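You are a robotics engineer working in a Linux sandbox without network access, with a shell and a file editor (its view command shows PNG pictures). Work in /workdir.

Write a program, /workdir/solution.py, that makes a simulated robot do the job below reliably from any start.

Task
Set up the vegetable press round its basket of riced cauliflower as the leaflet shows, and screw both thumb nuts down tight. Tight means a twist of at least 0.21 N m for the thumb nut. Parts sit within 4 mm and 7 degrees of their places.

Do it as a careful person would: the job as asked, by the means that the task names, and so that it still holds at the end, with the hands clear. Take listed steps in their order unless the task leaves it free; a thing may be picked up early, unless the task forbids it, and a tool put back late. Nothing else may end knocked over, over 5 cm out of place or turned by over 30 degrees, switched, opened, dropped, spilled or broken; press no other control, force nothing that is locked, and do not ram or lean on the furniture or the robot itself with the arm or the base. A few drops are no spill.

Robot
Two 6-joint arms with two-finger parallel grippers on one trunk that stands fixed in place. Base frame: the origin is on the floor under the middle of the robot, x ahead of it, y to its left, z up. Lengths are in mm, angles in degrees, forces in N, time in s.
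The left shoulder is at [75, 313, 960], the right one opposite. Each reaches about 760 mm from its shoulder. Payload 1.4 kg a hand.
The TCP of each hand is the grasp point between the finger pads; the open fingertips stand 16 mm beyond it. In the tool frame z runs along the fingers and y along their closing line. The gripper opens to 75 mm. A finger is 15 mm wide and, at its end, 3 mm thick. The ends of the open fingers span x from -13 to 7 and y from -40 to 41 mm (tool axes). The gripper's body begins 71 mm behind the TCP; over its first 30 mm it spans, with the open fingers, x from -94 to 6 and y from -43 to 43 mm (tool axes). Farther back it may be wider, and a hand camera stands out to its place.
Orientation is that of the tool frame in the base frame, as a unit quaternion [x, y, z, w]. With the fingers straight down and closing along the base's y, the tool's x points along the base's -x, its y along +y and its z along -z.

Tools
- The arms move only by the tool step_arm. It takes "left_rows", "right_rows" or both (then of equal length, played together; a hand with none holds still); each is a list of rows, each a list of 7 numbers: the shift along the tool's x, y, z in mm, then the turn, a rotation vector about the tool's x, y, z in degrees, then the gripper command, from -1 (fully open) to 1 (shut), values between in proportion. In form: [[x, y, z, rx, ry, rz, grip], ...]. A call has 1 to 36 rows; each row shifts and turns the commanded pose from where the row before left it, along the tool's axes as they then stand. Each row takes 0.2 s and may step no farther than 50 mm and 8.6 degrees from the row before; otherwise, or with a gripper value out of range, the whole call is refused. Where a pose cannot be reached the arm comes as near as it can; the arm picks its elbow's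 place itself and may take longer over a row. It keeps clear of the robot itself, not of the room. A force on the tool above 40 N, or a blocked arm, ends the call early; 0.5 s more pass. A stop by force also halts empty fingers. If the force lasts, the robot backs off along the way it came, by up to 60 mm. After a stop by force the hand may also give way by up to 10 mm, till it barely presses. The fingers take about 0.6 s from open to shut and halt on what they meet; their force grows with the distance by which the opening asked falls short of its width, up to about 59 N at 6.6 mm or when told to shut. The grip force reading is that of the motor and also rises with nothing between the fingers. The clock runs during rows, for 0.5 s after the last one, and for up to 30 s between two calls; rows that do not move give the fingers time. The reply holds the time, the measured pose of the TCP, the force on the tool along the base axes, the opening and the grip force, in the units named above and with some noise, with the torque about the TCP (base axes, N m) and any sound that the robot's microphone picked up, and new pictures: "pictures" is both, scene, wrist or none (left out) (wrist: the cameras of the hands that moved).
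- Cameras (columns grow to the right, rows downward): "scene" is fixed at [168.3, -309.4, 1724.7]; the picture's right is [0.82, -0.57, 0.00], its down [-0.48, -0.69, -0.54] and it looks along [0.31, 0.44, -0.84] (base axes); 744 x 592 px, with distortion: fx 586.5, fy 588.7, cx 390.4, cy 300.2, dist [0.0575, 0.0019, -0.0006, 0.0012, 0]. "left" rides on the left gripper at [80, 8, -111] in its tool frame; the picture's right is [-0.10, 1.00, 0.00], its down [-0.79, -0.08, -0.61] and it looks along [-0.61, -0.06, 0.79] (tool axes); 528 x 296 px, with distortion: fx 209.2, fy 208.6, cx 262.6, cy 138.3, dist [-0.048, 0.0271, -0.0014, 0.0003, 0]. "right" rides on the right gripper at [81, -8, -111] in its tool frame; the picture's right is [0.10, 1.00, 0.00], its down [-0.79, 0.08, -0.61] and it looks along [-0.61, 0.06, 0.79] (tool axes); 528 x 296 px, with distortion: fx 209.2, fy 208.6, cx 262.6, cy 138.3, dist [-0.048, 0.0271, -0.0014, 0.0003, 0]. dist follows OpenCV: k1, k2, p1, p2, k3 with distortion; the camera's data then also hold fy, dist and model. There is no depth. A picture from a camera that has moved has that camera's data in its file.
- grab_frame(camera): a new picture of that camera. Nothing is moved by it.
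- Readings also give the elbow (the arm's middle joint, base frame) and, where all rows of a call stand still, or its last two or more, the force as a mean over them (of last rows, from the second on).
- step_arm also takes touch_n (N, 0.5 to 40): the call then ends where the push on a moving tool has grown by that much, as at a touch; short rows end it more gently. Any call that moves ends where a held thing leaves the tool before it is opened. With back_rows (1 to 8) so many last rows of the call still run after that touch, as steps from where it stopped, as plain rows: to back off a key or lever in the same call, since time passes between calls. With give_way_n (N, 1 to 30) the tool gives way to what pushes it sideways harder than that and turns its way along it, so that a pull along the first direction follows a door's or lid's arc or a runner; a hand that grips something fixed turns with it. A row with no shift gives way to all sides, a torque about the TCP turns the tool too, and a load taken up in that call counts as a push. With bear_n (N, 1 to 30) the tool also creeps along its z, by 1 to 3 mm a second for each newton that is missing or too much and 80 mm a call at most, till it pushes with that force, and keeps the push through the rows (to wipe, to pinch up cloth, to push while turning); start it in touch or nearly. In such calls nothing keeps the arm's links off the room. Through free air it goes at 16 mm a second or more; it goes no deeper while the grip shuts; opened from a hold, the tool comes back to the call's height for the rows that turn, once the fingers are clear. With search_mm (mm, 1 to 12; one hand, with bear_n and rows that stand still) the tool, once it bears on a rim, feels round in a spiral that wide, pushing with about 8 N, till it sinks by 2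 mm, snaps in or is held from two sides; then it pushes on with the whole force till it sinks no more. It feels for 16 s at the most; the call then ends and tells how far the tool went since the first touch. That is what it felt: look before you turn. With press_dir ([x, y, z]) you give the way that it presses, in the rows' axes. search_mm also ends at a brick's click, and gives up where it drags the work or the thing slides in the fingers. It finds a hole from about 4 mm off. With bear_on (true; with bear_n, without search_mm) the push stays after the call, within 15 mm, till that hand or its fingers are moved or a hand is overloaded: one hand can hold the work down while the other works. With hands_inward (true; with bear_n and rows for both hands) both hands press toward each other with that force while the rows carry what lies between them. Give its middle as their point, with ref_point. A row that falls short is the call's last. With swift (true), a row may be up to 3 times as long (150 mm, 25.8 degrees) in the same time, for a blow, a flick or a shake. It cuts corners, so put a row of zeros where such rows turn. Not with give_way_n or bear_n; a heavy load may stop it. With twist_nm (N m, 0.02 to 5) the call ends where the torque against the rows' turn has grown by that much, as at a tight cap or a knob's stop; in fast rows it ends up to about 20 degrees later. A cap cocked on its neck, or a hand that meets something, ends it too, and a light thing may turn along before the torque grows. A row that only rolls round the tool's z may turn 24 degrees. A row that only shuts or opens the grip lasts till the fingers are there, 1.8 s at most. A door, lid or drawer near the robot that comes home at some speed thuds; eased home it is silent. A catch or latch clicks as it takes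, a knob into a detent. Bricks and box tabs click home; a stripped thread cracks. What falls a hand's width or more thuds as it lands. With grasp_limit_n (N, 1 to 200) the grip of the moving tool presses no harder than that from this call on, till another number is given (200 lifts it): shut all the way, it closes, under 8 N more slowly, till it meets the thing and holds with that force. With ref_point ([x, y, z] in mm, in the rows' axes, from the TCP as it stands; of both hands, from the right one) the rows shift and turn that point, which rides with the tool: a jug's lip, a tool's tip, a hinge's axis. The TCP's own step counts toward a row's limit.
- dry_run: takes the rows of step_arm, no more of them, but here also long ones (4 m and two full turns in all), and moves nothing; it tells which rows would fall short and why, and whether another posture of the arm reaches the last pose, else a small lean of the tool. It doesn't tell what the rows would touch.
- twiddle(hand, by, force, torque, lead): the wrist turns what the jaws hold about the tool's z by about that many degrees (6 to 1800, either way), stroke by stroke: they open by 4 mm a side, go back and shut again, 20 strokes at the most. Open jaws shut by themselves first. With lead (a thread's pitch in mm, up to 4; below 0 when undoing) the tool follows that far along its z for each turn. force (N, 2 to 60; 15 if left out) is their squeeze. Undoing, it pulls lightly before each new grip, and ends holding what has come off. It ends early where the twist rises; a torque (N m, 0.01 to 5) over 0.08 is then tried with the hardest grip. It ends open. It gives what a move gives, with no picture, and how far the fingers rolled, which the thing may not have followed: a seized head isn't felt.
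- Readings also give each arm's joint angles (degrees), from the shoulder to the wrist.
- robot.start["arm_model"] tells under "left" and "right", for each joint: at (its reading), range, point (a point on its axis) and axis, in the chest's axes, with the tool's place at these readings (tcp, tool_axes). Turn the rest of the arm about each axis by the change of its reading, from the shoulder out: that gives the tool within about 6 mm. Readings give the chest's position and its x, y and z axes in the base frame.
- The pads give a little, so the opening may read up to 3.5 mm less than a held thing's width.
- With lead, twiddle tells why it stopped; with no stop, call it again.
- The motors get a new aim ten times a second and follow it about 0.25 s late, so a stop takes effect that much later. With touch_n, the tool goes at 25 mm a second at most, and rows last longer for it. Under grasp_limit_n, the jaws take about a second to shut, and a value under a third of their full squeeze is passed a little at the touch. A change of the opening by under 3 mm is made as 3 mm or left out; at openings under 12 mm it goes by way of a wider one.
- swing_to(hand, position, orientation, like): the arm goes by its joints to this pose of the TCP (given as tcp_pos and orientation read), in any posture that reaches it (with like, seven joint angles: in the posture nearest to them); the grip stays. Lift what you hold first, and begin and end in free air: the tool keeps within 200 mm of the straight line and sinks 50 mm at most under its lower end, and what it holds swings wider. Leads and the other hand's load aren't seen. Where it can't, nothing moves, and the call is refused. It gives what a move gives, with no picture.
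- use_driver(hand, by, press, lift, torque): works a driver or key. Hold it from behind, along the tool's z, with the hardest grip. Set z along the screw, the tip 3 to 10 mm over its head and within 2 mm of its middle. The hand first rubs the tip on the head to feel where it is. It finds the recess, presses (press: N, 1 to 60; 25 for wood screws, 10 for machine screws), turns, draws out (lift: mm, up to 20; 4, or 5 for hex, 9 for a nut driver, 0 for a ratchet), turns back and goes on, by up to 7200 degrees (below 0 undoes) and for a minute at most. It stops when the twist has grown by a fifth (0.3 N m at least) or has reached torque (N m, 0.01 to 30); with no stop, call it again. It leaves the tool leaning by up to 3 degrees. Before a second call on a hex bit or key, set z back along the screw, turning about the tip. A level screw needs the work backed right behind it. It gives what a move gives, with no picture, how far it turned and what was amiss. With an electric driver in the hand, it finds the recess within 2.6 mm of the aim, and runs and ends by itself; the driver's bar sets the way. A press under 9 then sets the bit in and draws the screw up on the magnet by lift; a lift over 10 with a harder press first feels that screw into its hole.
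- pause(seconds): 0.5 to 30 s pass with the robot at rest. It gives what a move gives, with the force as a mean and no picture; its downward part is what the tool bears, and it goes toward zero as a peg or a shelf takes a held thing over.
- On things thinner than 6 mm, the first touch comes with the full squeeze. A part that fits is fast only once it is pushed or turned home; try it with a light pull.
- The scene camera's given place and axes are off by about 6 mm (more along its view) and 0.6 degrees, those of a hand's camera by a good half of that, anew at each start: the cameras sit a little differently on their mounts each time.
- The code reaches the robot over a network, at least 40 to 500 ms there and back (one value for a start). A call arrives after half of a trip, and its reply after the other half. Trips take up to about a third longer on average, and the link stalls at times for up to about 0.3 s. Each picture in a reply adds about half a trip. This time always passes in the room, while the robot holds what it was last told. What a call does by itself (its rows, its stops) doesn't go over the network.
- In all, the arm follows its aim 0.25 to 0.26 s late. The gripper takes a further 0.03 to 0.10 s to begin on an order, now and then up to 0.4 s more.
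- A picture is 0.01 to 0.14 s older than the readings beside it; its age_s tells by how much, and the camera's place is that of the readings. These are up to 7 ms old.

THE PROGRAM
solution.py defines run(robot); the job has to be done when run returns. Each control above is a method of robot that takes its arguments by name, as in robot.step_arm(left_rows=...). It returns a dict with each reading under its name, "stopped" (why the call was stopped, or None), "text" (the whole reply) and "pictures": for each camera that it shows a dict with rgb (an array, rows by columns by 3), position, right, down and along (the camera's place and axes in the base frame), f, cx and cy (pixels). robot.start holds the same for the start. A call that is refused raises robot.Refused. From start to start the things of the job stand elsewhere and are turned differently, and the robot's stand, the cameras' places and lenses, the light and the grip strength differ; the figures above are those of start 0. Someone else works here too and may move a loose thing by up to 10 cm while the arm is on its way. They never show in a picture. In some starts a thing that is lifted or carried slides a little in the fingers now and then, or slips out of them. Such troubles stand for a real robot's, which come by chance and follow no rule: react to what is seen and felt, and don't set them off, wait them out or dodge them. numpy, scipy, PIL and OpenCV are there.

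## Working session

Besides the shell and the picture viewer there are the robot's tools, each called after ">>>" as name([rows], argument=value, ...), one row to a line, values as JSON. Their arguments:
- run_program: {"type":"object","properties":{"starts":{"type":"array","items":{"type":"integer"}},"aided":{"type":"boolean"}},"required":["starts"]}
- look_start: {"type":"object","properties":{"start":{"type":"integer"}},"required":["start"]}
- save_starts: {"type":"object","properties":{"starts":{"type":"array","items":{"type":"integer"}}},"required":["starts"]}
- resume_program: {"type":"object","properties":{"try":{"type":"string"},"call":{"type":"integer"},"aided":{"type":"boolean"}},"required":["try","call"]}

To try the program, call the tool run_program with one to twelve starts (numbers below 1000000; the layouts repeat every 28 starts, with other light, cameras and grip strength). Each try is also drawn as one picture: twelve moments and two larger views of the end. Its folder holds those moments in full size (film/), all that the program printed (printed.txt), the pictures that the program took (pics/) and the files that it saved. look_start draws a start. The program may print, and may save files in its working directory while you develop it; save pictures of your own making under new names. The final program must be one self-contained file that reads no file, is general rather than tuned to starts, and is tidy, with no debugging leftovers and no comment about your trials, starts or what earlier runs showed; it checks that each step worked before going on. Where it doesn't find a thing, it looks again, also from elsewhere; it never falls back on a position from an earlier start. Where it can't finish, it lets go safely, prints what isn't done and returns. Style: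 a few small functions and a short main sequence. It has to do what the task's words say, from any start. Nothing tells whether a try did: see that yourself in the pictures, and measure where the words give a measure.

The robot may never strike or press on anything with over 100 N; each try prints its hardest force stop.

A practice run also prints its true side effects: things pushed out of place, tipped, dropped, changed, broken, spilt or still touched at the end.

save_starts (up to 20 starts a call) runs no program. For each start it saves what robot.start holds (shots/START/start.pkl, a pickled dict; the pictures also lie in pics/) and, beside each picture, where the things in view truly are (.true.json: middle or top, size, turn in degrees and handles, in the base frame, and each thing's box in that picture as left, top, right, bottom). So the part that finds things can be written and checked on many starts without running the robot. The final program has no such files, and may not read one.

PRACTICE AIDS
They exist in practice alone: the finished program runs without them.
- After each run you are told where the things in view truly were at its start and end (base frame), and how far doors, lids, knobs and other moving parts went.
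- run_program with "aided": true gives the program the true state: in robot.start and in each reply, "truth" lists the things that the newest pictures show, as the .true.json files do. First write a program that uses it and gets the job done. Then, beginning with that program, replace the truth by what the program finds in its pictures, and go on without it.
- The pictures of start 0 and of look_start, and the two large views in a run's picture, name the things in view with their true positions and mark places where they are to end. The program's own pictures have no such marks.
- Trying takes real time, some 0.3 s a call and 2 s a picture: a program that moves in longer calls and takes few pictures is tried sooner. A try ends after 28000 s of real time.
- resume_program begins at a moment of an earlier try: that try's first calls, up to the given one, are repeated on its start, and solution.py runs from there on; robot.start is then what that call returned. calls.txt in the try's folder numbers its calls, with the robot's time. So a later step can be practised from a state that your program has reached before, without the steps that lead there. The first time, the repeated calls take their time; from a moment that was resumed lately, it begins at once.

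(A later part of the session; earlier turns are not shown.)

View /workdir/v/s0.png

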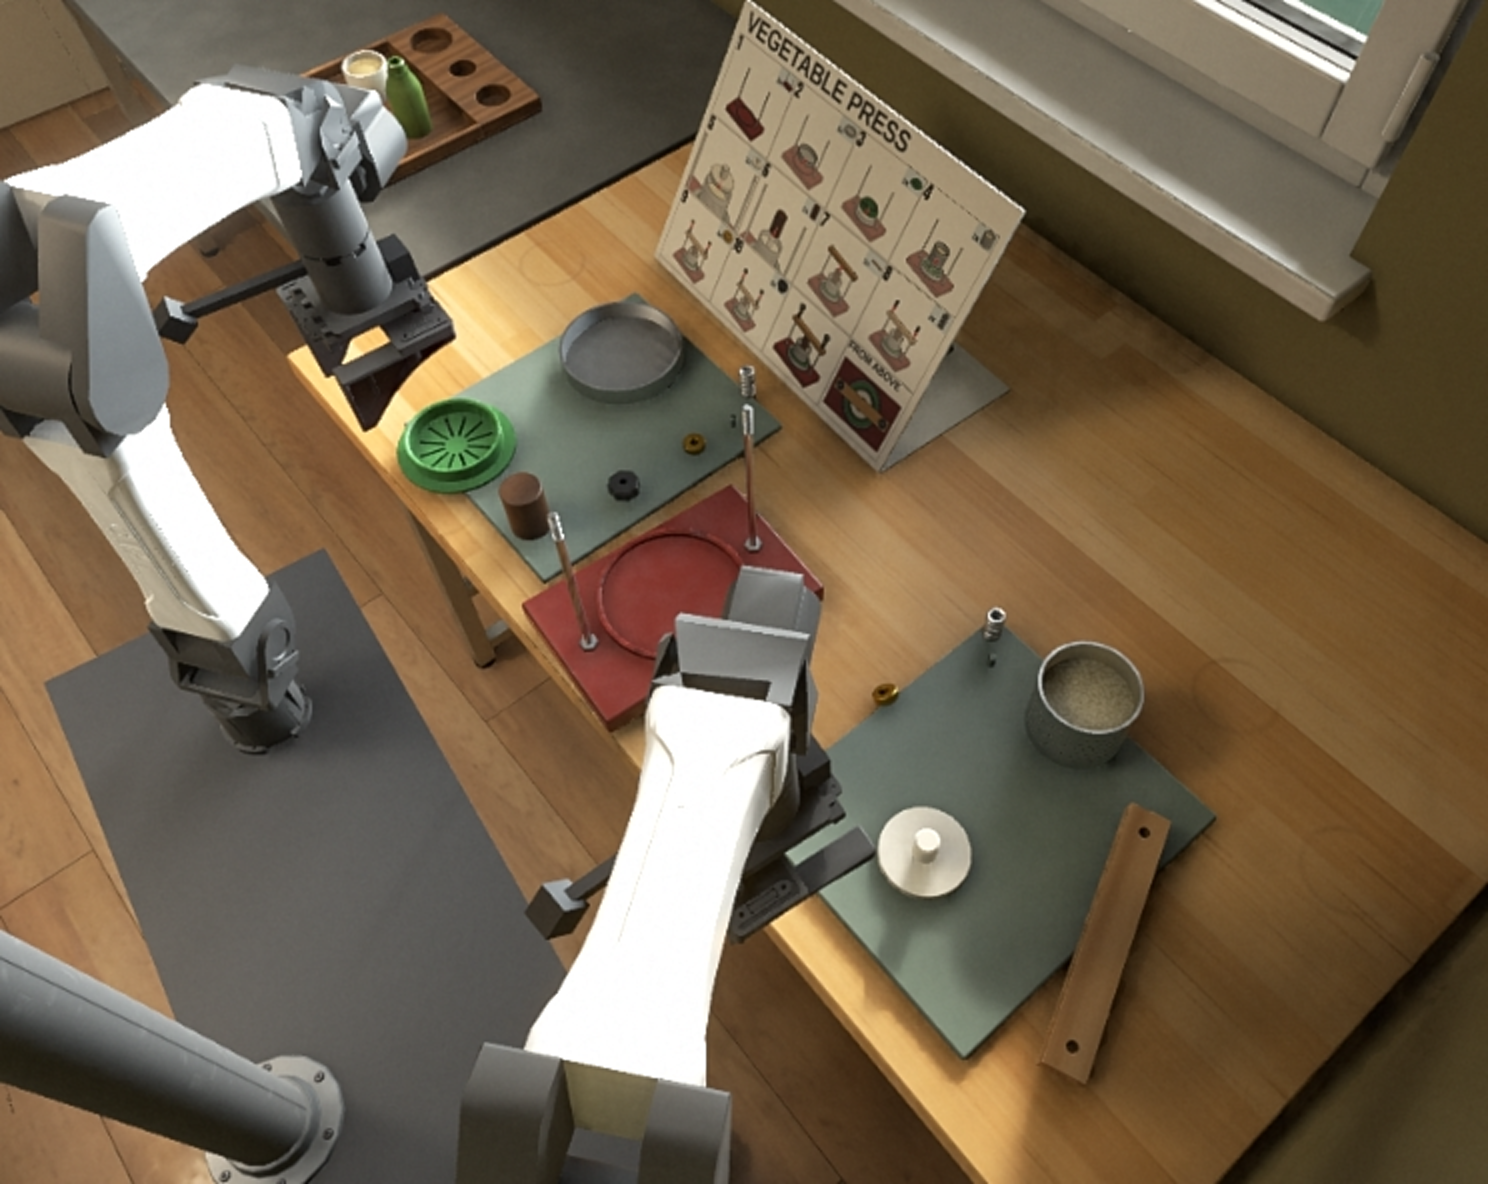

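View /workdir/v/leaf0.png

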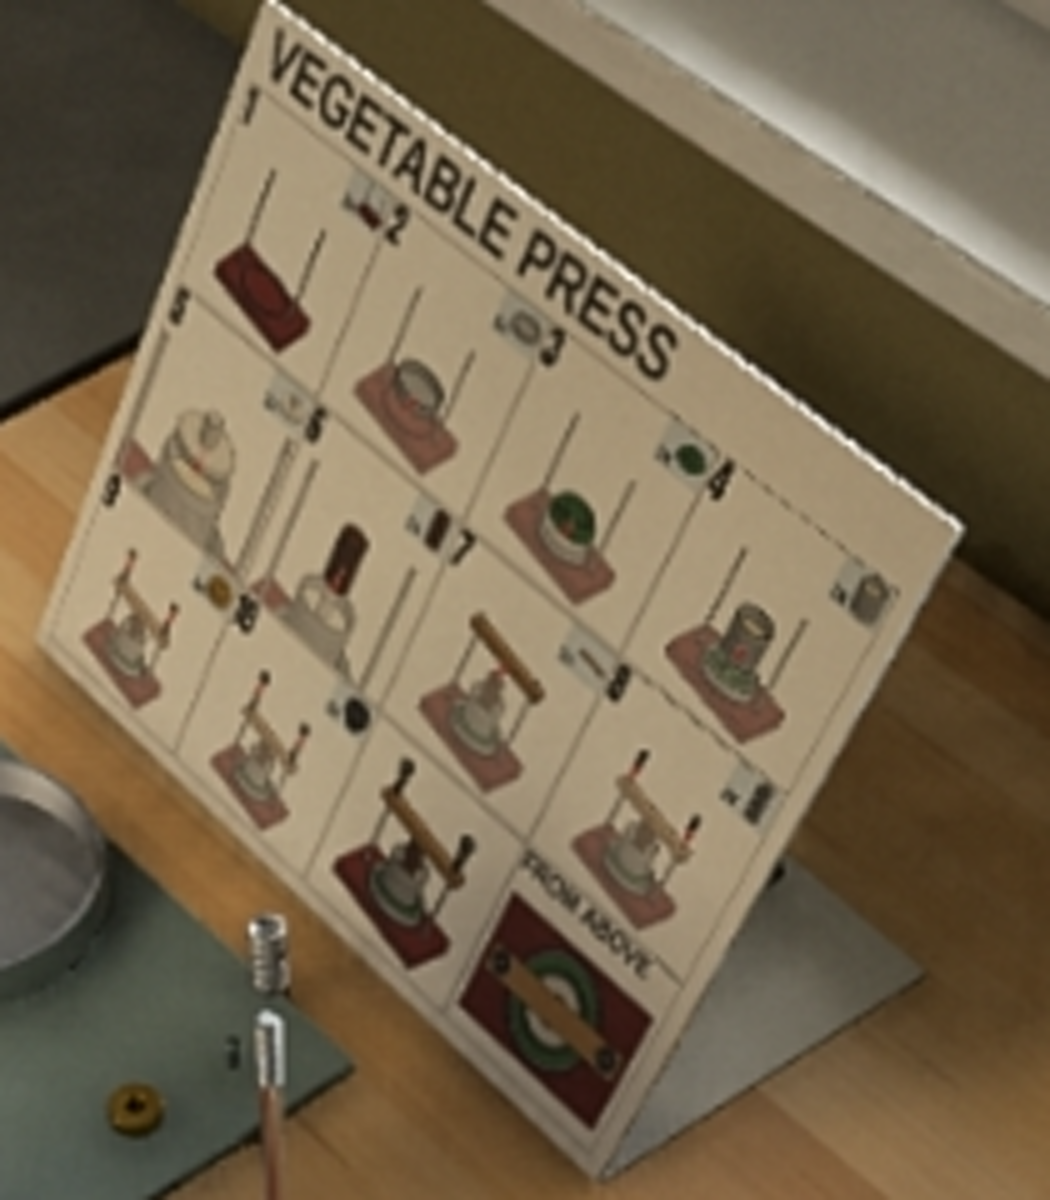

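View /workdir/v/m0.png

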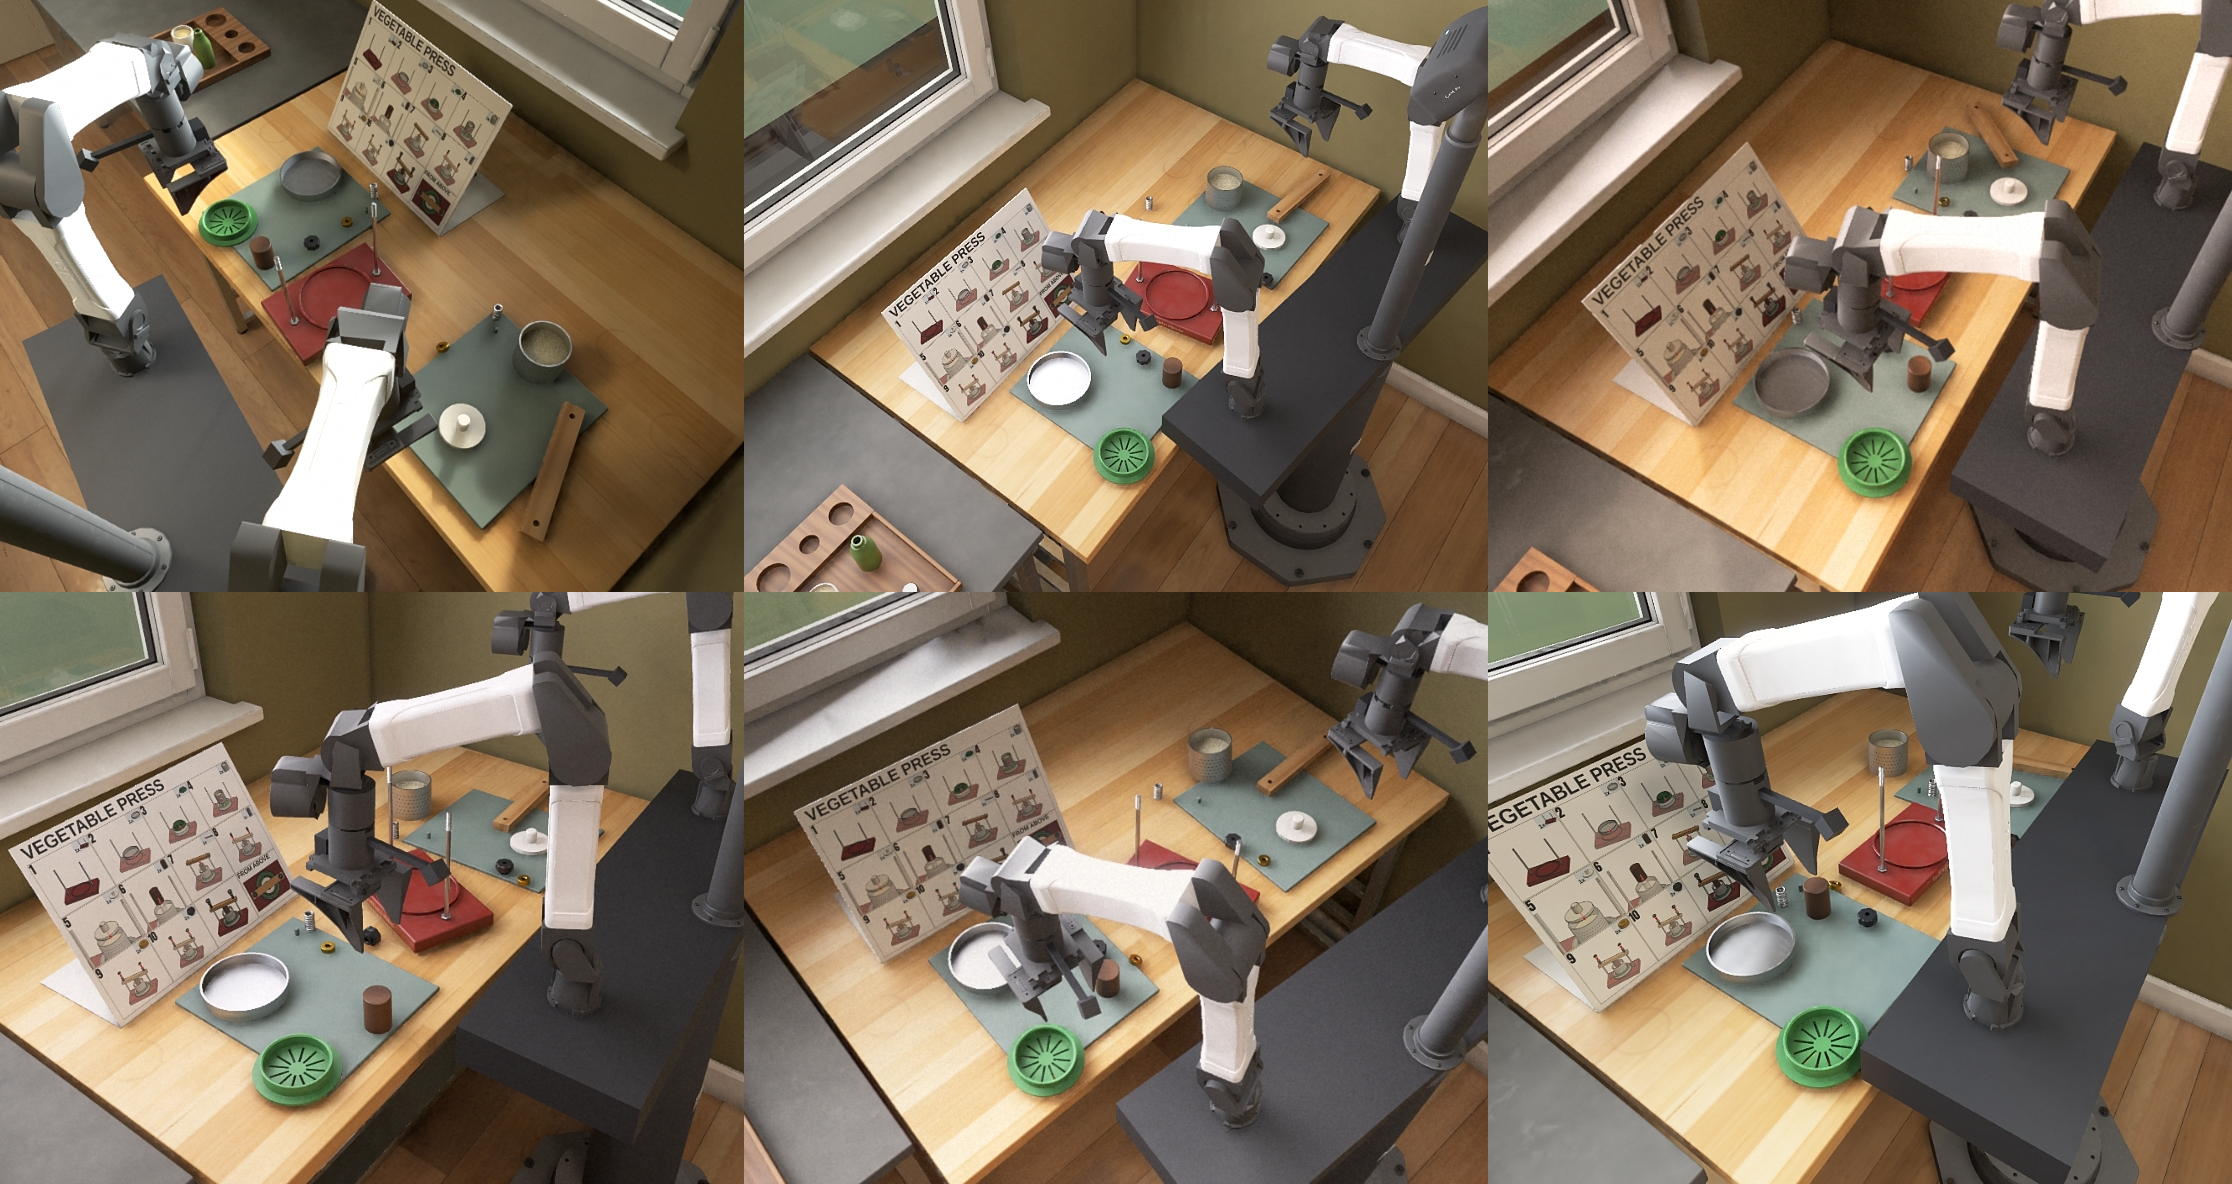

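```bash
cd /workdir; cat > tab.py <<'E'
import pickle,json,numpy as np
def things(i):
    T={}
    for c in ('scene','left','right'):
        for t in json.load(open(f'shots/{i}/pics/000_{c}.true.json'))['things']:
            T[(t['name'],tuple(t['centre']))]=t
    return list(T.values())
if __name__=='__main__':
  names=['press base','drip pan','drain grid','press basket','press plate','pusher block','cross bar','spring','spring collar','thumb nut','parts board']
  for n in names:
    print('==',n)
    for i in range(28):
        print(i,' | '.join(f"{[int(v) for v in t['centre']]} yaw {t['yaw']:.0f} tilt {t['tilt']} z{[int(v) for v in t['foot_top_z']]}" for t in sorted(things(i),key=lambda t:-t['centre'][1]) if t['name']==n))
    print({tuple(t['size']) for i in range(28) for t in things(i) if t['name']==n})
  print({t['name'] for i in range(28) for t in things(i)}, {k for i in range(28) for t in things(i) for k in t})
  for i in range(28):
    d=pickle.load(open(f'shots/{i}/start.pkl','rb'))
    p=d['pictures']
    print(i,p['scene']['position'],p['scene']['f'],p['left']['f'],p['right']['f'],d['left_tcp_pos'],d['right_tcp_pos'],d['chest position'])
E
python3 tab.py
```

```text
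== press base
0 [419, 266, 857] yaw -178 tilt 0 z[740, 975]
1 [387, 136, 857] yaw -163 tilt 0 z[740, 975]
2 [451, 33, 857] yaw -88 tilt 0 z[740, 975]
3 [438, 98, 857] yaw 154 tilt 0 z[740, 975]
4 [442, 77, 857] yaw -159 tilt 0 z[740, 975]
5 [362, -34, 857] yaw -94 tilt 0 z[740, 975]
6 [391, 107, 857] yaw -81 tilt 0 z[740, 975]
7 [404, 186, 857] yaw 28 tilt 0 z[740, 975]
8 [399, 101, 857] yaw -165 tilt 0 z[740, 975]
9 [391, 120, 857] yaw -173 tilt 0 z[740, 975]
10 [328, 186, 857] yaw 167 tilt 0 z[740, 975]
11 [431, 91, 857] yaw -78 tilt 0 z[740, 975]
12 [339, -4, 857] yaw 173 tilt 0 z[740, 975]
13 [426, 58, 857] yaw -167 tilt 0 z[740, 975]
14 [472, 165, 857] yaw 7 tilt 0 z[740, 975]
15 [316, 176, 857] yaw -1 tilt 0 z[740, 975]
16 [467, -149, 857] yaw 152 tilt 0 z[740, 975]
17 [500, 121, 857] yaw 159 tilt 0 z[740, 975]
18 [457, 143, 857] yaw -89 tilt 0 z[740, 975]
19 [441, 68, 857] yaw 4 tilt 0 z[740, 975]
20 [350, 100, 857] yaw -153 tilt 0 z[740, 975]
21 [446, 108, 857] yaw 14 tilt 0 z[740, 975]
22 [376, 152, 857] yaw -87 tilt 0 z[740, 975]
23 [466, 148, 857] yaw -176 tilt 0 z[740, 975]
24 [434, 165, 857] yaw -91 tilt 0 z[740, 975]
25 [433, 54, 857] yaw -94 tilt 0 z[740, 975]
26 [411, 99, 857] yaw 9 tilt 0 z[740, 975]
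27 [402, 58, 857] yaw -85 tilt 0 z[740, 975]
{(250.0, 160.0, 235.0)}
== drip pan
0 [541, 580, 760] yaw -84 tilt 0 z[748, 772]
1 [418, 478, 760] yaw -83 tilt 0 z[748, 772]
2 [502, 382, 760] yaw -88 tilt 0 z[748, 772]
3 [530, 450, 760] yaw -93 tilt 0 z[748, 772]
4 [541, 431, 760] yaw -86 tilt 0 z[748, 772]
5 [447, 318, 760] yaw -92 tilt 0 z[748, 772]
6 [426, 460, 760] yaw -87 tilt 0 z[748, 772]
7 [431, 552, 760] yaw -84 tilt 0 z[748, 772]
8 [526, 430, 760] yaw -96 tilt 0 z[748, 772]
9 [500, 450, 760] yaw -95 tilt 0 z[748, 772]
10 [391, 536, 760] yaw -85 tilt 0 z[748, 772]
11 [473, 450, 760] yaw -83 tilt 0 z[748, 772]
12 [429, 366, 760] yaw -90 tilt 0 z[748, 772]
13 [505, 391, 760] yaw -92 tilt 0 z[748, 772]
14 [528, 492, 760] yaw -90 tilt 0 z[748, 772]
15 [452, 538, 760] yaw -88 tilt 0 z[748, 772]
16 [730, 68, 760] yaw -128 tilt 0 z[748, 772]
17 [616, 442, 760] yaw -96 tilt 0 z[748, 772]
18 [508, 493, 760] yaw -89 tilt 0 z[748, 772]
19 [498, 437, 760] yaw -87 tilt 0 z[748, 772]
20 [441, 448, 760] yaw -90 tilt 0 z[748, 772]
21 [509, 453, 760] yaw -88 tilt 0 z[748, 772]
22 [413, 510, 760] yaw -85 tilt 0 z[748, 772]
23 [585, 457, 760] yaw -94 tilt 0 z[748, 772]
24 [496, 514, 760] yaw -91 tilt 0 z[748, 772]
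25 [531, 410, 760] yaw -96 tilt 0 z[748, 772]
26 [517, 433, 760] yaw -89 tilt 0 z[748, 772]
27 [451, 418, 760] yaw -87 tilt 0 z[748, 772]
{(136.0, 136.0, 24.0)}
== drain grid
0 [330, 568, 760] yaw 170 tilt 0 z[748, 772]
1 [197, 507, 760] yaw 146 tilt 0 z[748, 772]
2 [298, 433, 760] yaw -144 tilt 0 z[748, 772]
3 [357, 532, 760] yaw -63 tilt 0 z[748, 772]
4 [325, 455, 760] yaw 107 tilt 0 z[748, 772]
5 [251, 399, 760] yaw -36 tilt 0 z[748, 772]
6 [215, 468, 760] yaw 38 tilt 0 z[748, 772]
7 [230, 567, 760] yaw -50 tilt 0 z[748, 772]
8 [324, 460, 760] yaw -167 tilt 0 z[748, 772]
9 [304, 496, 760] yaw 85 tilt 0 z[748, 772]
10 [181, 504, 760] yaw -116 tilt 0 z[748, 772]
11 [271, 442, 760] yaw -1 tilt 0 z[748, 772]
12 [226, 453, 759] yaw 65 tilt 7 z[737, 781]
13 [298, 484, 760] yaw 87 tilt 7 z[740, 779]
14 [333, 552, 760] yaw -23 tilt 0 z[748, 772]
15 [254, 551, 760] yaw 94 tilt 0 z[748, 772]
16 [601, 170, 760] yaw -128 tilt 0 z[748, 772]
17 [409, 486, 760] yaw 157 tilt 0 z[748, 772]
18 [323, 529, 760] yaw 22 tilt 0 z[748, 772]
19 [306, 436, 760] yaw -26 tilt 0 z[748, 772]
20 [276, 448, 760] yaw -90 tilt 0 z[748, 772]
21 [309, 542, 759] yaw -11 tilt 6 z[739, 779]
22 [249, 495, 760] yaw -85 tilt 0 z[748, 772]
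23 [374, 452, 760] yaw -107 tilt 0 z[748, 772]
24 [278, 555, 760] yaw 102 tilt 0 z[748, 772]
25 [353, 511, 760] yaw 18 tilt 8 z[737, 783]
26 [303, 461, 760] yaw -155 tilt 0 z[748, 772]
27 [256, 501, 759] yaw -122 tilt 6 z[737, 780]
{(125.0, 125.0, 24.0)}
== press basket
0 [657, -51, 785] yaw 66 tilt 0 z[748, 822]
1 [521, -193, 785] yaw -73 tilt 0 z[748, 822]
2 [525, -257, 785] yaw -88 tilt 0 z[748, 822]
3 [638, -182, 777] yaw -145 tilt 0 z[740, 814]
4 [676, -193, 783] yaw -58 tilt 8 z[737, 829]
5 [577, -295, 777] yaw 143 tilt 0 z[740, 814]
6 [611, -138, 777] yaw -46 tilt 0 z[740, 814]
7 [613, -77, 782] yaw -77 tilt 7 z[739, 825]
8 [459, -207, 785] yaw -94 tilt 0 z[748, 822]
9 [528, -185, 785] yaw 43 tilt 0 z[748, 822]
10 [500, -183, 785] yaw 128 tilt 0 z[748, 822]
11 [561, -183, 785] yaw -85 tilt 0 z[748, 822]
12 [613, -231, 777] yaw 119 tilt 0 z[740, 814]
13 [543, -263, 785] yaw -1 tilt 0 z[748, 822]
14 [617, -139, 785] yaw -79 tilt 0 z[748, 822]
15 [576, -124, 782] yaw -166 tilt 7 z[739, 825]
16 [344, -484, 785] yaw 176 tilt 0 z[748, 822]
17 [627, -231, 785] yaw 168 tilt 0 z[748, 822]
18 [643, -66, 777] yaw 39 tilt 0 z[740, 814]
19 [601, -185, 785] yaw 12 tilt 0 z[748, 822]
20 [625, -139, 777] yaw -177 tilt 0 z[740, 814]
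21 [612, -188, 784] yaw 109 tilt 10 z[738, 831]
22 [537, -92, 785] yaw -147 tilt 0 z[748, 822]
23 [551, -182, 785] yaw -94 tilt 0 z[748, 822]
24 [493, -145, 785] yaw -128 tilt 0 z[748, 822]
25 [495, -237, 785] yaw -122 tilt 0 z[748, 822]
26 [589, -254, 785] yaw 100 tilt 0 z[748, 822]
27 [562, -211, 785] yaw 117 tilt 0 z[748, 822]
{(90.0, 90.0, 74.0)}
== press plate
0 [466, -72, 765] yaw -84 tilt 0 z[748, 782]
1 [351, -166, 765] yaw -84 tilt 0 z[748, 782]
2 [375, -262, 765] yaw -88 tilt 0 z[748, 782]
3 [353, -182, 765] yaw -93 tilt 0 z[748, 782]
4 [438, -217, 765] yaw -86 tilt 0 z[748, 782]
5 [274, -315, 765] yaw -92 tilt 0 z[748, 782]
6 [315, -186, 765] yaw -87 tilt 0 z[748, 782]
7 [363, -96, 765] yaw -86 tilt 0 z[748, 782]
8 [310, -196, 765] yaw -94 tilt 0 z[748, 782]
9 [310, -178, 765] yaw -94 tilt 0 z[748, 782]
10 [304, -137, 765] yaw -88 tilt 0 z[748, 782]
11 [412, -197, 765] yaw -85 tilt 0 z[748, 782]
12 [289, -280, 765] yaw -89 tilt 0 z[748, 782]
13 [332, -242, 765] yaw -92 tilt 0 z[748, 782]
14 [400, -147, 765] yaw -89 tilt 0 z[748, 782]
15 [325, -119, 765] yaw -89 tilt 0 z[748, 782]
16 [221, -346, 765] yaw -128 tilt 0 z[748, 782]
17 [418, -179, 765] yaw -99 tilt 0 z[748, 782]
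18 [370, -148, 765] yaw -89 tilt 0 z[748, 782]
19 [401, -215, 765] yaw -84 tilt 0 z[748, 782]
20 [295, -192, 765] yaw -90 tilt 0 z[748, 782]
21 [382, -190, 765] yaw -88 tilt 0 z[748, 782]
22 [327, -141, 765] yaw -85 tilt 0 z[748, 782]
23 [401, -172, 765] yaw -94 tilt 0 z[748, 782]
24 [339, -124, 765] yaw -91 tilt 0 z[748, 782]
25 [318, -211, 765] yaw -96 tilt 0 z[748, 782]
26 [383, -209, 765] yaw -89 tilt 0 z[748, 782]
27 [344, -229, 765] yaw -87 tilt 0 z[748, 782]
{(80.0, 80.0, 34.0)}
== pusher block
0 [349, 434, 778] yaw 94 tilt 0 z[748, 808]
1 [247, 306, 778] yaw -83 tilt 0 z[748, 808]
2 [310, 261, 778] yaw -148 tilt 0 z[748, 808]
3 [316, 395, 778] yaw 91 tilt 0 z[748, 808]
4 [373, 296, 778] yaw -145 tilt 0 z[748, 808]
5 [416, 188, 778] yaw -26 tilt 0 z[748, 808]
6 [197, 312, 778] yaw -27 tilt 0 z[748, 808]
7 [281, 405, 778] yaw -158 tilt 0 z[748, 808]
8 [338, 324, 778] yaw 69 tilt 0 z[748, 808]
9 [269, 327, 778] yaw 37 tilt 0 z[748, 808]
10 [215, 370, 778] yaw -85 tilt 0 z[748, 808]
11 [302, 279, 778] yaw -83 tilt 0 z[748, 808]
12 [239, 217, 778] yaw -90 tilt 0 z[748, 808]
13 [294, 323, 778] yaw -170 tilt 0 z[748, 808]
14 [340, 374, 778] yaw -130 tilt 0 z[748, 808]
15 [232, 390, 778] yaw -25 tilt 0 z[748, 808]
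16 [471, 109, 778] yaw 16 tilt 0 z[748, 808]
17 [411, 314, 778] yaw -96 tilt 0 z[748, 808]
18 [325, 407, 778] yaw 130 tilt 0 z[748, 808]
19 [316, 278, 778] yaw -87 tilt 0 z[748, 808]
20 [241, 334, 778] yaw -39 tilt 0 z[748, 808]
21 [285, 312, 778] yaw -85 tilt 0 z[748, 808]
22 [238, 343, 778] yaw -85 tilt 0 z[748, 808]
23 [356, 323, 778] yaw 69 tilt 0 z[748, 808]
24 [265, 435, 778] yaw 130 tilt 0 z[748, 808]
25 [306, 372, 778] yaw -87 tilt 0 z[748, 808]
26 [330, 280, 778] yaw -89 tilt 0 z[748, 808]
27 [259, 352, 778] yaw -35 tilt 0 z[748, 808]
{(42.0, 42.0, 60.0)}
== cross bar
0 [545, -213, 756] yaw -150 tilt 6 z[740, 772]
1 [383, -334, 755] yaw -88 tilt 3 z[740, 771]
2 [492, -413, 756] yaw -43 tilt 4 z[740, 772]
3 [432, -315, 757] yaw -89 tilt 0 z[748, 766]
4 [568, -347, 757] yaw -82 tilt 0 z[748, 766]
5 [294, -445, 757] yaw 9 tilt 0 z[748, 766]
6 [467, -354, 754] yaw 163 tilt 5 z[740, 768]
7 [391, -251, 755] yaw 31 tilt 5 z[740, 771]
8 [396, -337, 757] yaw -36 tilt 0 z[748, 766]
9 [310, -354, 755] yaw 76 tilt 3 z[740, 770]
10 [293, -235, 757] yaw -3 tilt 0 z[748, 766]
11 [446, -324, 757] yaw 166 tilt 0 z[748, 766]
12 [311, -449, 755] yaw -30 tilt 4 z[740, 769]
13 [418, -408, 754] yaw 6 tilt 8 z[740, 768]
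14 [447, -309, 755] yaw -35 tilt 4 z[740, 771]
15 [392, -222, 757] yaw 1 tilt 0 z[748, 766]
16 [179, -536, 753] yaw 133 tilt 14 z[740, 766]
17 [431, -344, 755] yaw -41 tilt 5 z[740, 771]
18 [596, -321, 749] yaw 30 tilt 0 z[740, 758]
19 [407, -348, 757] yaw 168 tilt 0 z[748, 766]
20 [359, -297, 757] yaw 0 tilt 0 z[748, 766]
21 [539, -325, 757] yaw 178 tilt 0 z[748, 766]
22 [445, -239, 757] yaw -163 tilt 0 z[748, 766]
23 [473, -295, 757] yaw 170 tilt 0 z[748, 766]
24 [323, -273, 755] yaw -175 tilt 12 z[740, 770]
25 [331, -361, 756] yaw 162 tilt 9 z[740, 772]
26 [413, -357, 755] yaw -3 tilt 14 z[740, 770]
27 [439, -328, 757] yaw 4 tilt 0 z[748, 766]
{(232.0, 36.0, 18.0)}
== spring
0 [631, 459, 766] yaw 106 tilt 0 z[748, 784] | [655, 66, 766] yaw 79 tilt 0 z[748, 784]
1 [459, 305, 766] yaw 94 tilt 0 z[748, 784] | [642, -45, 758] yaw 20 tilt 0 z[740, 776]
2 [575, 260, 766] yaw -116 tilt 0 z[748, 784] | [606, -225, 758] yaw -9 tilt 0 z[740, 776]
3 [546, 271, 766] yaw 24 tilt 0 z[748, 784] | [602, -70, 758] yaw -103 tilt 0 z[740, 776]
4 [552, 306, 766] yaw -92 tilt 0 z[748, 784] | [678, -56, 758] yaw -52 tilt 0 z[740, 776]
5 [478, 208, 766] yaw 79 tilt 0 z[748, 784] | [428, -233, 766] yaw 44 tilt 0 z[748, 784]
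6 [468, 277, 766] yaw -110 tilt 0 z[748, 784] | [463, -206, 766] yaw 91 tilt 0 z[748, 784]
7 [536, 427, 758] yaw 64 tilt 0 z[740, 776] | [531, -142, 766] yaw -65 tilt 0 z[748, 784]
8 [545, 308, 766] yaw 103 tilt 0 z[748, 784] | [627, -167, 758] yaw -6 tilt 0 z[740, 776]
9 [522, 323, 766] yaw 127 tilt 0 z[748, 784] | [482, -66, 766] yaw 36 tilt 0 z[748, 784]
10 [447, 357, 766] yaw 77 tilt 0 z[748, 784] | [620, -47, 758] yaw -124 tilt 0 z[740, 776]
11 [580, 318, 758] yaw 118 tilt 0 z[740, 776] | [656, -101, 758] yaw 10 tilt 0 z[740, 776]
12 [522, 233, 758] yaw 25 tilt 0 z[740, 776] | [463, -314, 766] yaw -93 tilt 0 z[748, 784]
13 [503, 268, 766] yaw 51 tilt 0 z[748, 784] | [589, -173, 748] yaw -88 tilt 90 z[737, 760]
14 [587, 331, 766] yaw -158 tilt 0 z[748, 784] | [544, -26, 766] yaw -74 tilt 0 z[748, 784]
15 [481, 407, 766] yaw 149 tilt 0 z[748, 784] | [573, -9, 748] yaw 95 tilt 90 z[737, 760]
16 [656, -50, 766] yaw -44 tilt 0 z[748, 784] | [444, -324, 758] yaw -101 tilt 0 z[740, 776]
17 [667, 309, 766] yaw -113 tilt 0 z[748, 784] | [577, -123, 766] yaw 99 tilt 0 z[748, 784]
18 [561, 276, 748] yaw -88 tilt 90 z[740, 757] | [565, -162, 766] yaw -105 tilt 0 z[748, 784]
19 [566, 223, 748] yaw -167 tilt 90 z[740, 757] | [578, -71, 766] yaw 27 tilt 0 z[748, 784]
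20 [447, 304, 766] yaw -125 tilt 0 z[748, 784] | [545, -60, 748] yaw -168 tilt 90 z[740, 757]
21 [569, 343, 766] yaw 144 tilt 0 z[748, 784] | [633, -97, 758] yaw 49 tilt 0 z[740, 776]
22 [453, 303, 748] yaw -177 tilt 90 z[737, 760] | [524, 36, 758] yaw 106 tilt 0 z[740, 776]
23 [597, 329, 766] yaw -166 tilt 0 z[748, 784] | [670, -241, 758] yaw -31 tilt 0 z[740, 776]
24 [587, 317, 758] yaw 11 tilt 0 z[740, 776] | [590, -8, 758] yaw 16 tilt 0 z[740, 776]
25 [616, 284, 748] yaw -5 tilt 90 z[740, 757] | [580, -112, 758] yaw 27 tilt 0 z[740, 776]
26 [538, 323, 766] yaw -151 tilt 0 z[748, 784] | [543, -81, 766] yaw 51 tilt 0 z[748, 784]
27 [533, 288, 766] yaw 67 tilt 0 z[748, 784] | [518, -124, 766] yaw -87 tilt 0 z[748, 784]
{(17.0, 17.0, 36.0)}
== spring collar
0 [542, 427, 752] yaw -12 tilt 0 z[748, 757] | [531, 70, 750] yaw -5 tilt 33 z[739, 761]
1 [394, 299, 752] yaw 45 tilt 0 z[748, 757] | [435, -22, 750] yaw 90 tilt 34 z[740, 761]
2 [447, 204, 752] yaw 0 tilt 0 z[748, 757] | [483, -164, 752] yaw -88 tilt 0 z[748, 757]
3 [487, 297, 752] yaw -93 tilt 0 z[748, 757] | [305, -58, 752] yaw 142 tilt 0 z[748, 757]
4 [387, 225, 750] yaw 57 tilt 33 z[738, 762] | [415, -109, 752] yaw 178 tilt 0 z[748, 757]
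5 [432, 120, 749] yaw 68 tilt 25 z[739, 759] | [277, -199, 752] yaw 122 tilt 0 z[748, 757]
6 [413, 294, 752] yaw 107 tilt 0 z[748, 757] | [432, -86, 752] yaw -33 tilt 0 z[748, 757]
7 [202, 371, 749] yaw 92 tilt 27 z[740, 759] | [438, 17, 752] yaw -44 tilt 0 z[748, 757]
8 [475, 279, 752] yaw -96 tilt 0 z[748, 757] | [427, -109, 752] yaw -94 tilt 0 z[748, 757]
9 [452, 298, 752] yaw -95 tilt 0 z[748, 757] | [413, -50, 750] yaw -121 tilt 29 z[739, 761]
10 [388, 385, 752] yaw 134 tilt 0 z[748, 757] | [297, -13, 752] yaw 30 tilt 0 z[748, 757]
11 [446, 284, 752] yaw 165 tilt 0 z[748, 757] | [512, -64, 752] yaw 14 tilt 0 z[748, 757]
12 [413, 202, 752] yaw -110 tilt 0 z[748, 757] | [408, -136, 748] yaw 115 tilt 20 z[739, 757]
13 [468, 218, 752] yaw 105 tilt 0 z[748, 757] | [257, -114, 752] yaw -36 tilt 0 z[748, 757]
14 [476, 331, 752] yaw 35 tilt 0 z[748, 757] | [342, -32, 752] yaw -120 tilt 0 z[748, 757]
15 [413, 353, 752] yaw -180 tilt 0 z[748, 757] | [330, 16, 750] yaw -140 tilt 38 z[737, 763]
16 [612, -67, 752] yaw 143 tilt 0 z[748, 757] | [320, -303, 752] yaw 67 tilt 0 z[748, 757]
17 [578, 263, 752] yaw 108 tilt 0 z[748, 757] | [424, -82, 752] yaw 127 tilt 0 z[748, 757]
18 [489, 294, 749] yaw 159 tilt 23 z[739, 759] | [459, -27, 752] yaw 149 tilt 0 z[748, 757]
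19 [427, 237, 749] yaw 177 tilt 28 z[740, 759] | [459, -113, 752] yaw 10 tilt 0 z[748, 757]
20 [406, 293, 752] yaw -90 tilt 0 z[748, 757] | [316, -53, 749] yaw 96 tilt 25 z[740, 758]
21 [463, 302, 752] yaw -32 tilt 0 z[748, 757] | [426, -91, 752] yaw -64 tilt 0 z[748, 757]
22 [392, 353, 752] yaw -85 tilt 0 z[748, 757] | [428, -36, 752] yaw -85 tilt 0 z[748, 757]
23 [541, 305, 752] yaw -94 tilt 0 z[748, 757] | [517, -84, 752] yaw -94 tilt 0 z[748, 757]
24 [462, 332, 752] yaw 164 tilt 0 z[748, 757] | [427, -12, 752] yaw 116 tilt 0 z[748, 757]
25 [494, 257, 752] yaw 118 tilt 0 z[748, 757] | [302, -85, 752] yaw -63 tilt 0 z[748, 757]
26 [485, 278, 752] yaw -89 tilt 0 z[748, 757] | [398, -70, 749] yaw 110 tilt 23 z[739, 759]
27 [425, 261, 752] yaw -87 tilt 0 z[748, 757] | [248, -94, 749] yaw -65 tilt 22 z[739, 758]
{(22.0, 22.0, 9.0)}
== thumb nut
0 [449, 414, 758] yaw -84 tilt 0 z[748, 769] | [376, 60, 754] yaw 141 tilt 46 z[731, 777]
1 [327, 311, 758] yaw -83 tilt 0 z[748, 769] | [269, -48, 758] yaw 10 tilt 0 z[748, 769]
2 [396, 224, 758] yaw -88 tilt 0 z[748, 769] | [410, -142, 758] yaw -47 tilt 0 z[748, 769]
3 [442, 238, 756] yaw -126 tilt 90 z[740, 771] | [352, -69, 758] yaw -176 tilt 0 z[748, 769]
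4 [441, 269, 758] yaw -86 tilt 0 z[748, 769] | [483, -87, 758] yaw 100 tilt 0 z[748, 769]
5 [330, 168, 758] yaw -92 tilt 0 z[748, 769] | [213, -158, 756] yaw -176 tilt 90 z[740, 771]
6 [357, 303, 758] yaw 119 tilt 0 z[748, 769] | [361, -74, 758] yaw 11 tilt 0 z[748, 769]
7 [393, 330, 756] yaw 0 tilt 90 z[740, 771] | [310, -8, 758] yaw -139 tilt 0 z[748, 769]
8 [421, 258, 758] yaw -124 tilt 0 z[748, 769] | [314, -106, 758] yaw -118 tilt 0 z[748, 769]
9 [378, 304, 758] yaw -95 tilt 0 z[748, 769] | [214, -54, 751] yaw -151 tilt 3 z[739, 762]
10 [309, 349, 758] yaw 125 tilt 0 z[748, 769] | [215, -15, 758] yaw -162 tilt 0 z[748, 769]
11 [382, 283, 758] yaw -83 tilt 0 z[748, 769] | [373, -95, 758] yaw -153 tilt 0 z[748, 769]
12 [319, 211, 758] yaw -90 tilt 0 z[748, 769] | [246, -167, 758] yaw 102 tilt 0 z[748, 769]
13 [388, 241, 758] yaw -92 tilt 0 z[748, 769] | [405, -100, 754] yaw 132 tilt 46 z[735, 772]
14 [419, 337, 758] yaw -90 tilt 0 z[748, 769] | [401, -45, 758] yaw -88 tilt 0 z[748, 769]
15 [366, 358, 758] yaw -168 tilt 0 z[748, 769] | [234, -7, 758] yaw 61 tilt 0 z[748, 769]
16 [560, 2, 758] yaw -35 tilt 0 z[748, 769] | [264, -221, 758] yaw -111 tilt 0 z[748, 769]
17 [497, 254, 754] yaw -9 tilt 46 z[735, 772] | [317, -44, 750] yaw -121 tilt 0 z[740, 761]
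18 [406, 282, 756] yaw 1 tilt 90 z[734, 777] | [409, -25, 758] yaw -177 tilt 0 z[748, 769]
19 [379, 258, 758] yaw -50 tilt 0 z[748, 769] | [395, -75, 754] yaw 88 tilt 46 z[735, 773]
20 [244, 270, 758] yaw 177 tilt 0 z[748, 769] | [242, -92, 758] yaw 103 tilt 0 z[748, 769]
21 [403, 295, 758] yaw -88 tilt 0 z[748, 769] | [320, -99, 758] yaw -43 tilt 0 z[748, 769]
22 [174, 322, 754] yaw 5 tilt 46 z[735, 772] | [247, -32, 758] yaw -24 tilt 0 z[748, 769]
23 [453, 303, 758] yaw 108 tilt 0 z[748, 769] | [348, -16, 756] yaw -3 tilt 90 z[734, 777]
24 [318, 358, 758] yaw 12 tilt 0 z[748, 769] | [375, 27, 756] yaw -170 tilt 90 z[734, 777]
25 [400, 223, 754] yaw -28 tilt 47 z[731, 777] | [247, -106, 758] yaw 74 tilt 0 z[748, 769]
26 [395, 262, 758] yaw 129 tilt 0 z[748, 769] | [340, -81, 758] yaw 153 tilt 0 z[748, 769]
27 [252, 198, 754] yaw -15 tilt 46 z[735, 772] | [319, -135, 758] yaw -69 tilt 0 z[748, 769]
{(31.0, 31.0, 21.0)}
== parts board
0 [468, 517, 751] yaw -84 tilt 0 z[740, 762] | [531, -70, 751] yaw -84 tilt 0 z[740, 762]
1 [345, 414, 751] yaw -83 tilt 0 z[740, 762] | [416, -165, 751] yaw -84 tilt 0 z[740, 762]
2 [423, 325, 751] yaw -88 tilt 0 z[740, 762] | [441, -265, 751] yaw -88 tilt 0 z[740, 762]
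3 [447, 399, 751] yaw -93 tilt 0 z[740, 762] | [418, -190, 751] yaw -93 tilt 0 z[740, 762]
4 [464, 371, 751] yaw -86 tilt 0 z[740, 762] | [503, -218, 751] yaw -86 tilt 0 z[740, 762]
5 [364, 267, 751] yaw -92 tilt 0 z[740, 762] | [339, -323, 751] yaw -92 tilt 0 z[740, 762]
6 [349, 400, 751] yaw -87 tilt 0 z[740, 762] | [380, -187, 751] yaw -87 tilt 0 z[740, 762]
7 [357, 489, 751] yaw -84 tilt 0 z[740, 762] | [428, -96, 751] yaw -86 tilt 0 z[740, 762]
8 [440, 384, 751] yaw -96 tilt 0 z[740, 762] | [374, -206, 751] yaw -94 tilt 0 z[740, 762]
9 [416, 401, 751] yaw -95 tilt 0 z[740, 762] | [374, -188, 751] yaw -94 tilt 0 z[740, 762]
10 [316, 474, 751] yaw -85 tilt 0 z[740, 762] | [369, -140, 751] yaw -88 tilt 0 z[740, 762]
11 [400, 386, 751] yaw -83 tilt 0 z[740, 762] | [477, -196, 751] yaw -85 tilt 0 z[740, 762]
12 [349, 311, 751] yaw -90 tilt 0 z[740, 762] | [354, -284, 751] yaw -89 tilt 0 z[740, 762]
13 [422, 340, 751] yaw -92 tilt 0 z[740, 762] | [397, -249, 751] yaw -92 tilt 0 z[740, 762]
14 [448, 437, 751] yaw -90 tilt 0 z[740, 762] | [466, -150, 751] yaw -89 tilt 0 z[740, 762]
15 [374, 481, 751] yaw -88 tilt 0 z[740, 762] | [390, -122, 751] yaw -89 tilt 0 z[740, 762]
16 [269, -390, 751] yaw -128 tilt 0 z[740, 762]
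17 [531, 396, 751] yaw -96 tilt 0 z[740, 762] | [481, -194, 751] yaw -99 tilt 0 z[740, 762]
18 [429, 437, 751] yaw -89 tilt 0 z[740, 762] | [435, -153, 751] yaw -89 tilt 0 z[740, 762]
19 [421, 378, 751] yaw -87 tilt 0 z[740, 762] | [466, -213, 751] yaw -84 tilt 0 z[740, 762]
20 [361, 393, 751] yaw -90 tilt 0 z[740, 762] | [360, -197, 751] yaw -90 tilt 0 z[740, 762]
21 [431, 396, 751] yaw -88 tilt 0 z[740, 762] | [447, -194, 751] yaw -88 tilt 0 z[740, 762]
22 [338, 448, 751] yaw -85 tilt 0 z[740, 762] | [392, -140, 751] yaw -85 tilt 0 z[740, 762]
23 [502, 407, 751] yaw -94 tilt 0 z[740, 762] | [466, -181, 751] yaw -94 tilt 0 z[740, 762]
24 [415, 460, 751] yaw -91 tilt 0 z[740, 762] | [404, -130, 751] yaw -91 tilt 0 z[740, 762]
25 [445, 364, 751] yaw -96 tilt 0 z[740, 762] | [382, -223, 751] yaw -96 tilt 0 z[740, 762]
26 [438, 377, 751] yaw -89 tilt 0 z[740, 762] | [448, -213, 751] yaw -89 tilt 0 z[740, 762]
27 [375, 359, 751] yaw -87 tilt 0 z[740, 762] | [410, -230, 751] yaw -87 tilt 0 z[740, 762]
{(270.0, 315.0, 22.0)}
{'press basket', 'pusher block', 'press plate', 'drain grid', 'press leaflet', 'drip pan', 'parts board', 'spring collar', 'thumb nut', 'cross bar', 'spring', 'press base'} {'size', 'name', 'tilt', 'centre', 'foot_top_z', 'box', 'yaw'}
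0 [ 168.3 -309.4 1724.7] 586.5 209.2 209.2 [240.9, 486.4, 970.9] [267.2, -59.9, 971.4] [-0.0, 0.0, 960.0]
1 [-364.8 1046.4 2242.6] 812.3 209.2 209.2 [281.6, 433.3, 1003.7] [317.0, -234.3, 1030.5] [0.2, 0.0, 959.9]
2 [  14.1  893.3 1891.9] 739.7 209.2 209.2 [305.1, 392.6, 995.0] [305.9, -248.1, 969.9] [0.0, -0.3, 960.0]
3 [-204.8 1097.  1603.3] 812.3 209.2 209.2 [284.2, 430.1, 968.5] [330.0, -216.4, 971.0] [0.1, 0.0, 959.8]
4 [-184.8  677.1 1931.4] 784.5 209.2 209.2 [283.9, 427.2, 971.0] [272.7, -192.1, 1032.1] [0.1, 0.0, 960.1]
5 [ -65.1  744.2 1432.2] 585.9 209.2 209.2 [319.7, 345.5, 968.6] [254.2, -396.5, 1006.8] [-0.2, 0.0, 960.0]
6 [ 154.2 1028.2 1186.4] 680.9 209.2 209.2 [264.6, 75.2, 997.6] [275.3, -187.7, 1019.4] [0.0, 0.2, 959.9]
7 [-138.7  814.7 1495.5] 550.1 209.2 209.2 [269.4, 452.8, 974.1] [312.1, -114.6, 997.5] [0.1, 0.2, 960.0]
8 [  37.9  916.5 1234. ] 660.2 209.2 209.2 [296.5, 413.6, 969.1] [329.3, -217.5, 971.1] [0.1, 0.1, 960.1]
9 [  22.6  548.1 1729. ] 579.3 209.2 209.2 [288.8, 424.7, 970.6] [293.7, -158.6, 1013.7] [0.1, -0.0, 959.9]
10 [ 119.6  895.  1500.8] 537.2 209.2 209.2 [305.0, 137.7, 1009.5] [297.6, -148.8, 971.2] [0.1, 0.1, 960.2]
11 [  90.7 -453.3 1678.1] 568.1 209.2 209.2 [290.7, 426.5, 970.2] [326.2, -221.8, 969.6] [0.1, 0.1, 959.9]
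12 [  77.9   28.3 1927.2] 633.9 209.2 209.2 [314.6, 356.2, 969.4] [324.0, -338.1, 971.0] [-0.1, -0.1, 960.0]
13 [ 113.3  -21.3 1876. ] 772.4 209.2 209.2 [301.3, 396.9, 990.5] [324.4, -297.8, 1015.5] [0.1, -0.1, 960.0]
14 [ -91.9 1337.2 1251.9] 812.3 209.2 209.2 [271.3, 450.4, 970.1] [296.1, -153.9, 1003.4] [-0.1, -0.1, 960.1]
15 [  19.6  910.2 1428.2] 594.3 209.2 209.2 [300.7, 146.0, 971.5] [303.4, -138.5, 971.3] [-0.1, -0.1, 960.1]
16 [ 725.9  975.4 1610. ] 812.3 209.2 209.2 [317.4, 347.1, 962.6] [306.2, -339.1, 994.0] [-0.0, 0.1, 959.8]
17 [  80.3 1150.8 2235. ] 812.3 209.2 209.2 [289.2, 429.4, 972.3] [281.4, -178.5, 1024.5] [-0.2, 0.2, 960.0]
18 [-174.9  899.6 1122.5] 776.1 209.2 209.2 [277.1, 445.7, 968.1] [296.0, -152.3, 970.5] [0.1, 0.0, 960.0]
19 [-264.5 1401.7 1756.9] 812.3 209.2 209.2 [288.1, 420.8, 968.9] [343.7, -196.4, 971.0] [-0.2, 0.1, 960.0]
20 [ -42.2  851.1 1395.2] 751.1 209.2 209.2 [285.4, 428.2, 966.2] [320.7, -228.7, 970.4] [-0.2, -0.0, 959.9]
21 [ 137.1  310.9 1870.7] 605.9 209.2 209.2 [287.1, 428.9, 1013.5] [319.5, -229.2, 971.1] [-0.0, -0.1, 959.8]
22 [  64.5  -45.6 1799.8] 754.5 209.2 209.2 [264.0, 459.9, 1005.8] [347.7, -189.3, 970.0] [0.2, -0.1, 960.0]
23 [-291.2 1015.  1428.1] 812.3 209.2 209.2 [287.4, 432.8, 970.5] [336.0, -252.5, 1000.9] [-0.0, -0.1, 959.9]
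24 [-209.6 1157.4 1585.6] 812.3 209.2 209.2 [269.0, 456.4, 969.2] [254.7, -100.2, 1021.5] [0.1, -0.1, 960.0]
25 [  74.5  233.4 1856.4] 633.9 209.2 209.2 [298.9, 402.5, 968.6] [342.3, -266.2, 970.4] [-0.1, -0.1, 960.0]
26 [-244.   625.2 1941.7] 785.0 209.2 209.2 [292.9, 419.1, 968.3] [314.8, -237.3, 1012.2] [-0.1, 0.1, 960.1]
27 [  92.1  874.6 1477.8] 526.3 209.2 209.2 [296.0, 407.0, 969.8] [280.2, -182.0, 1011.0] [0.1, -0.1, 960.1]
```

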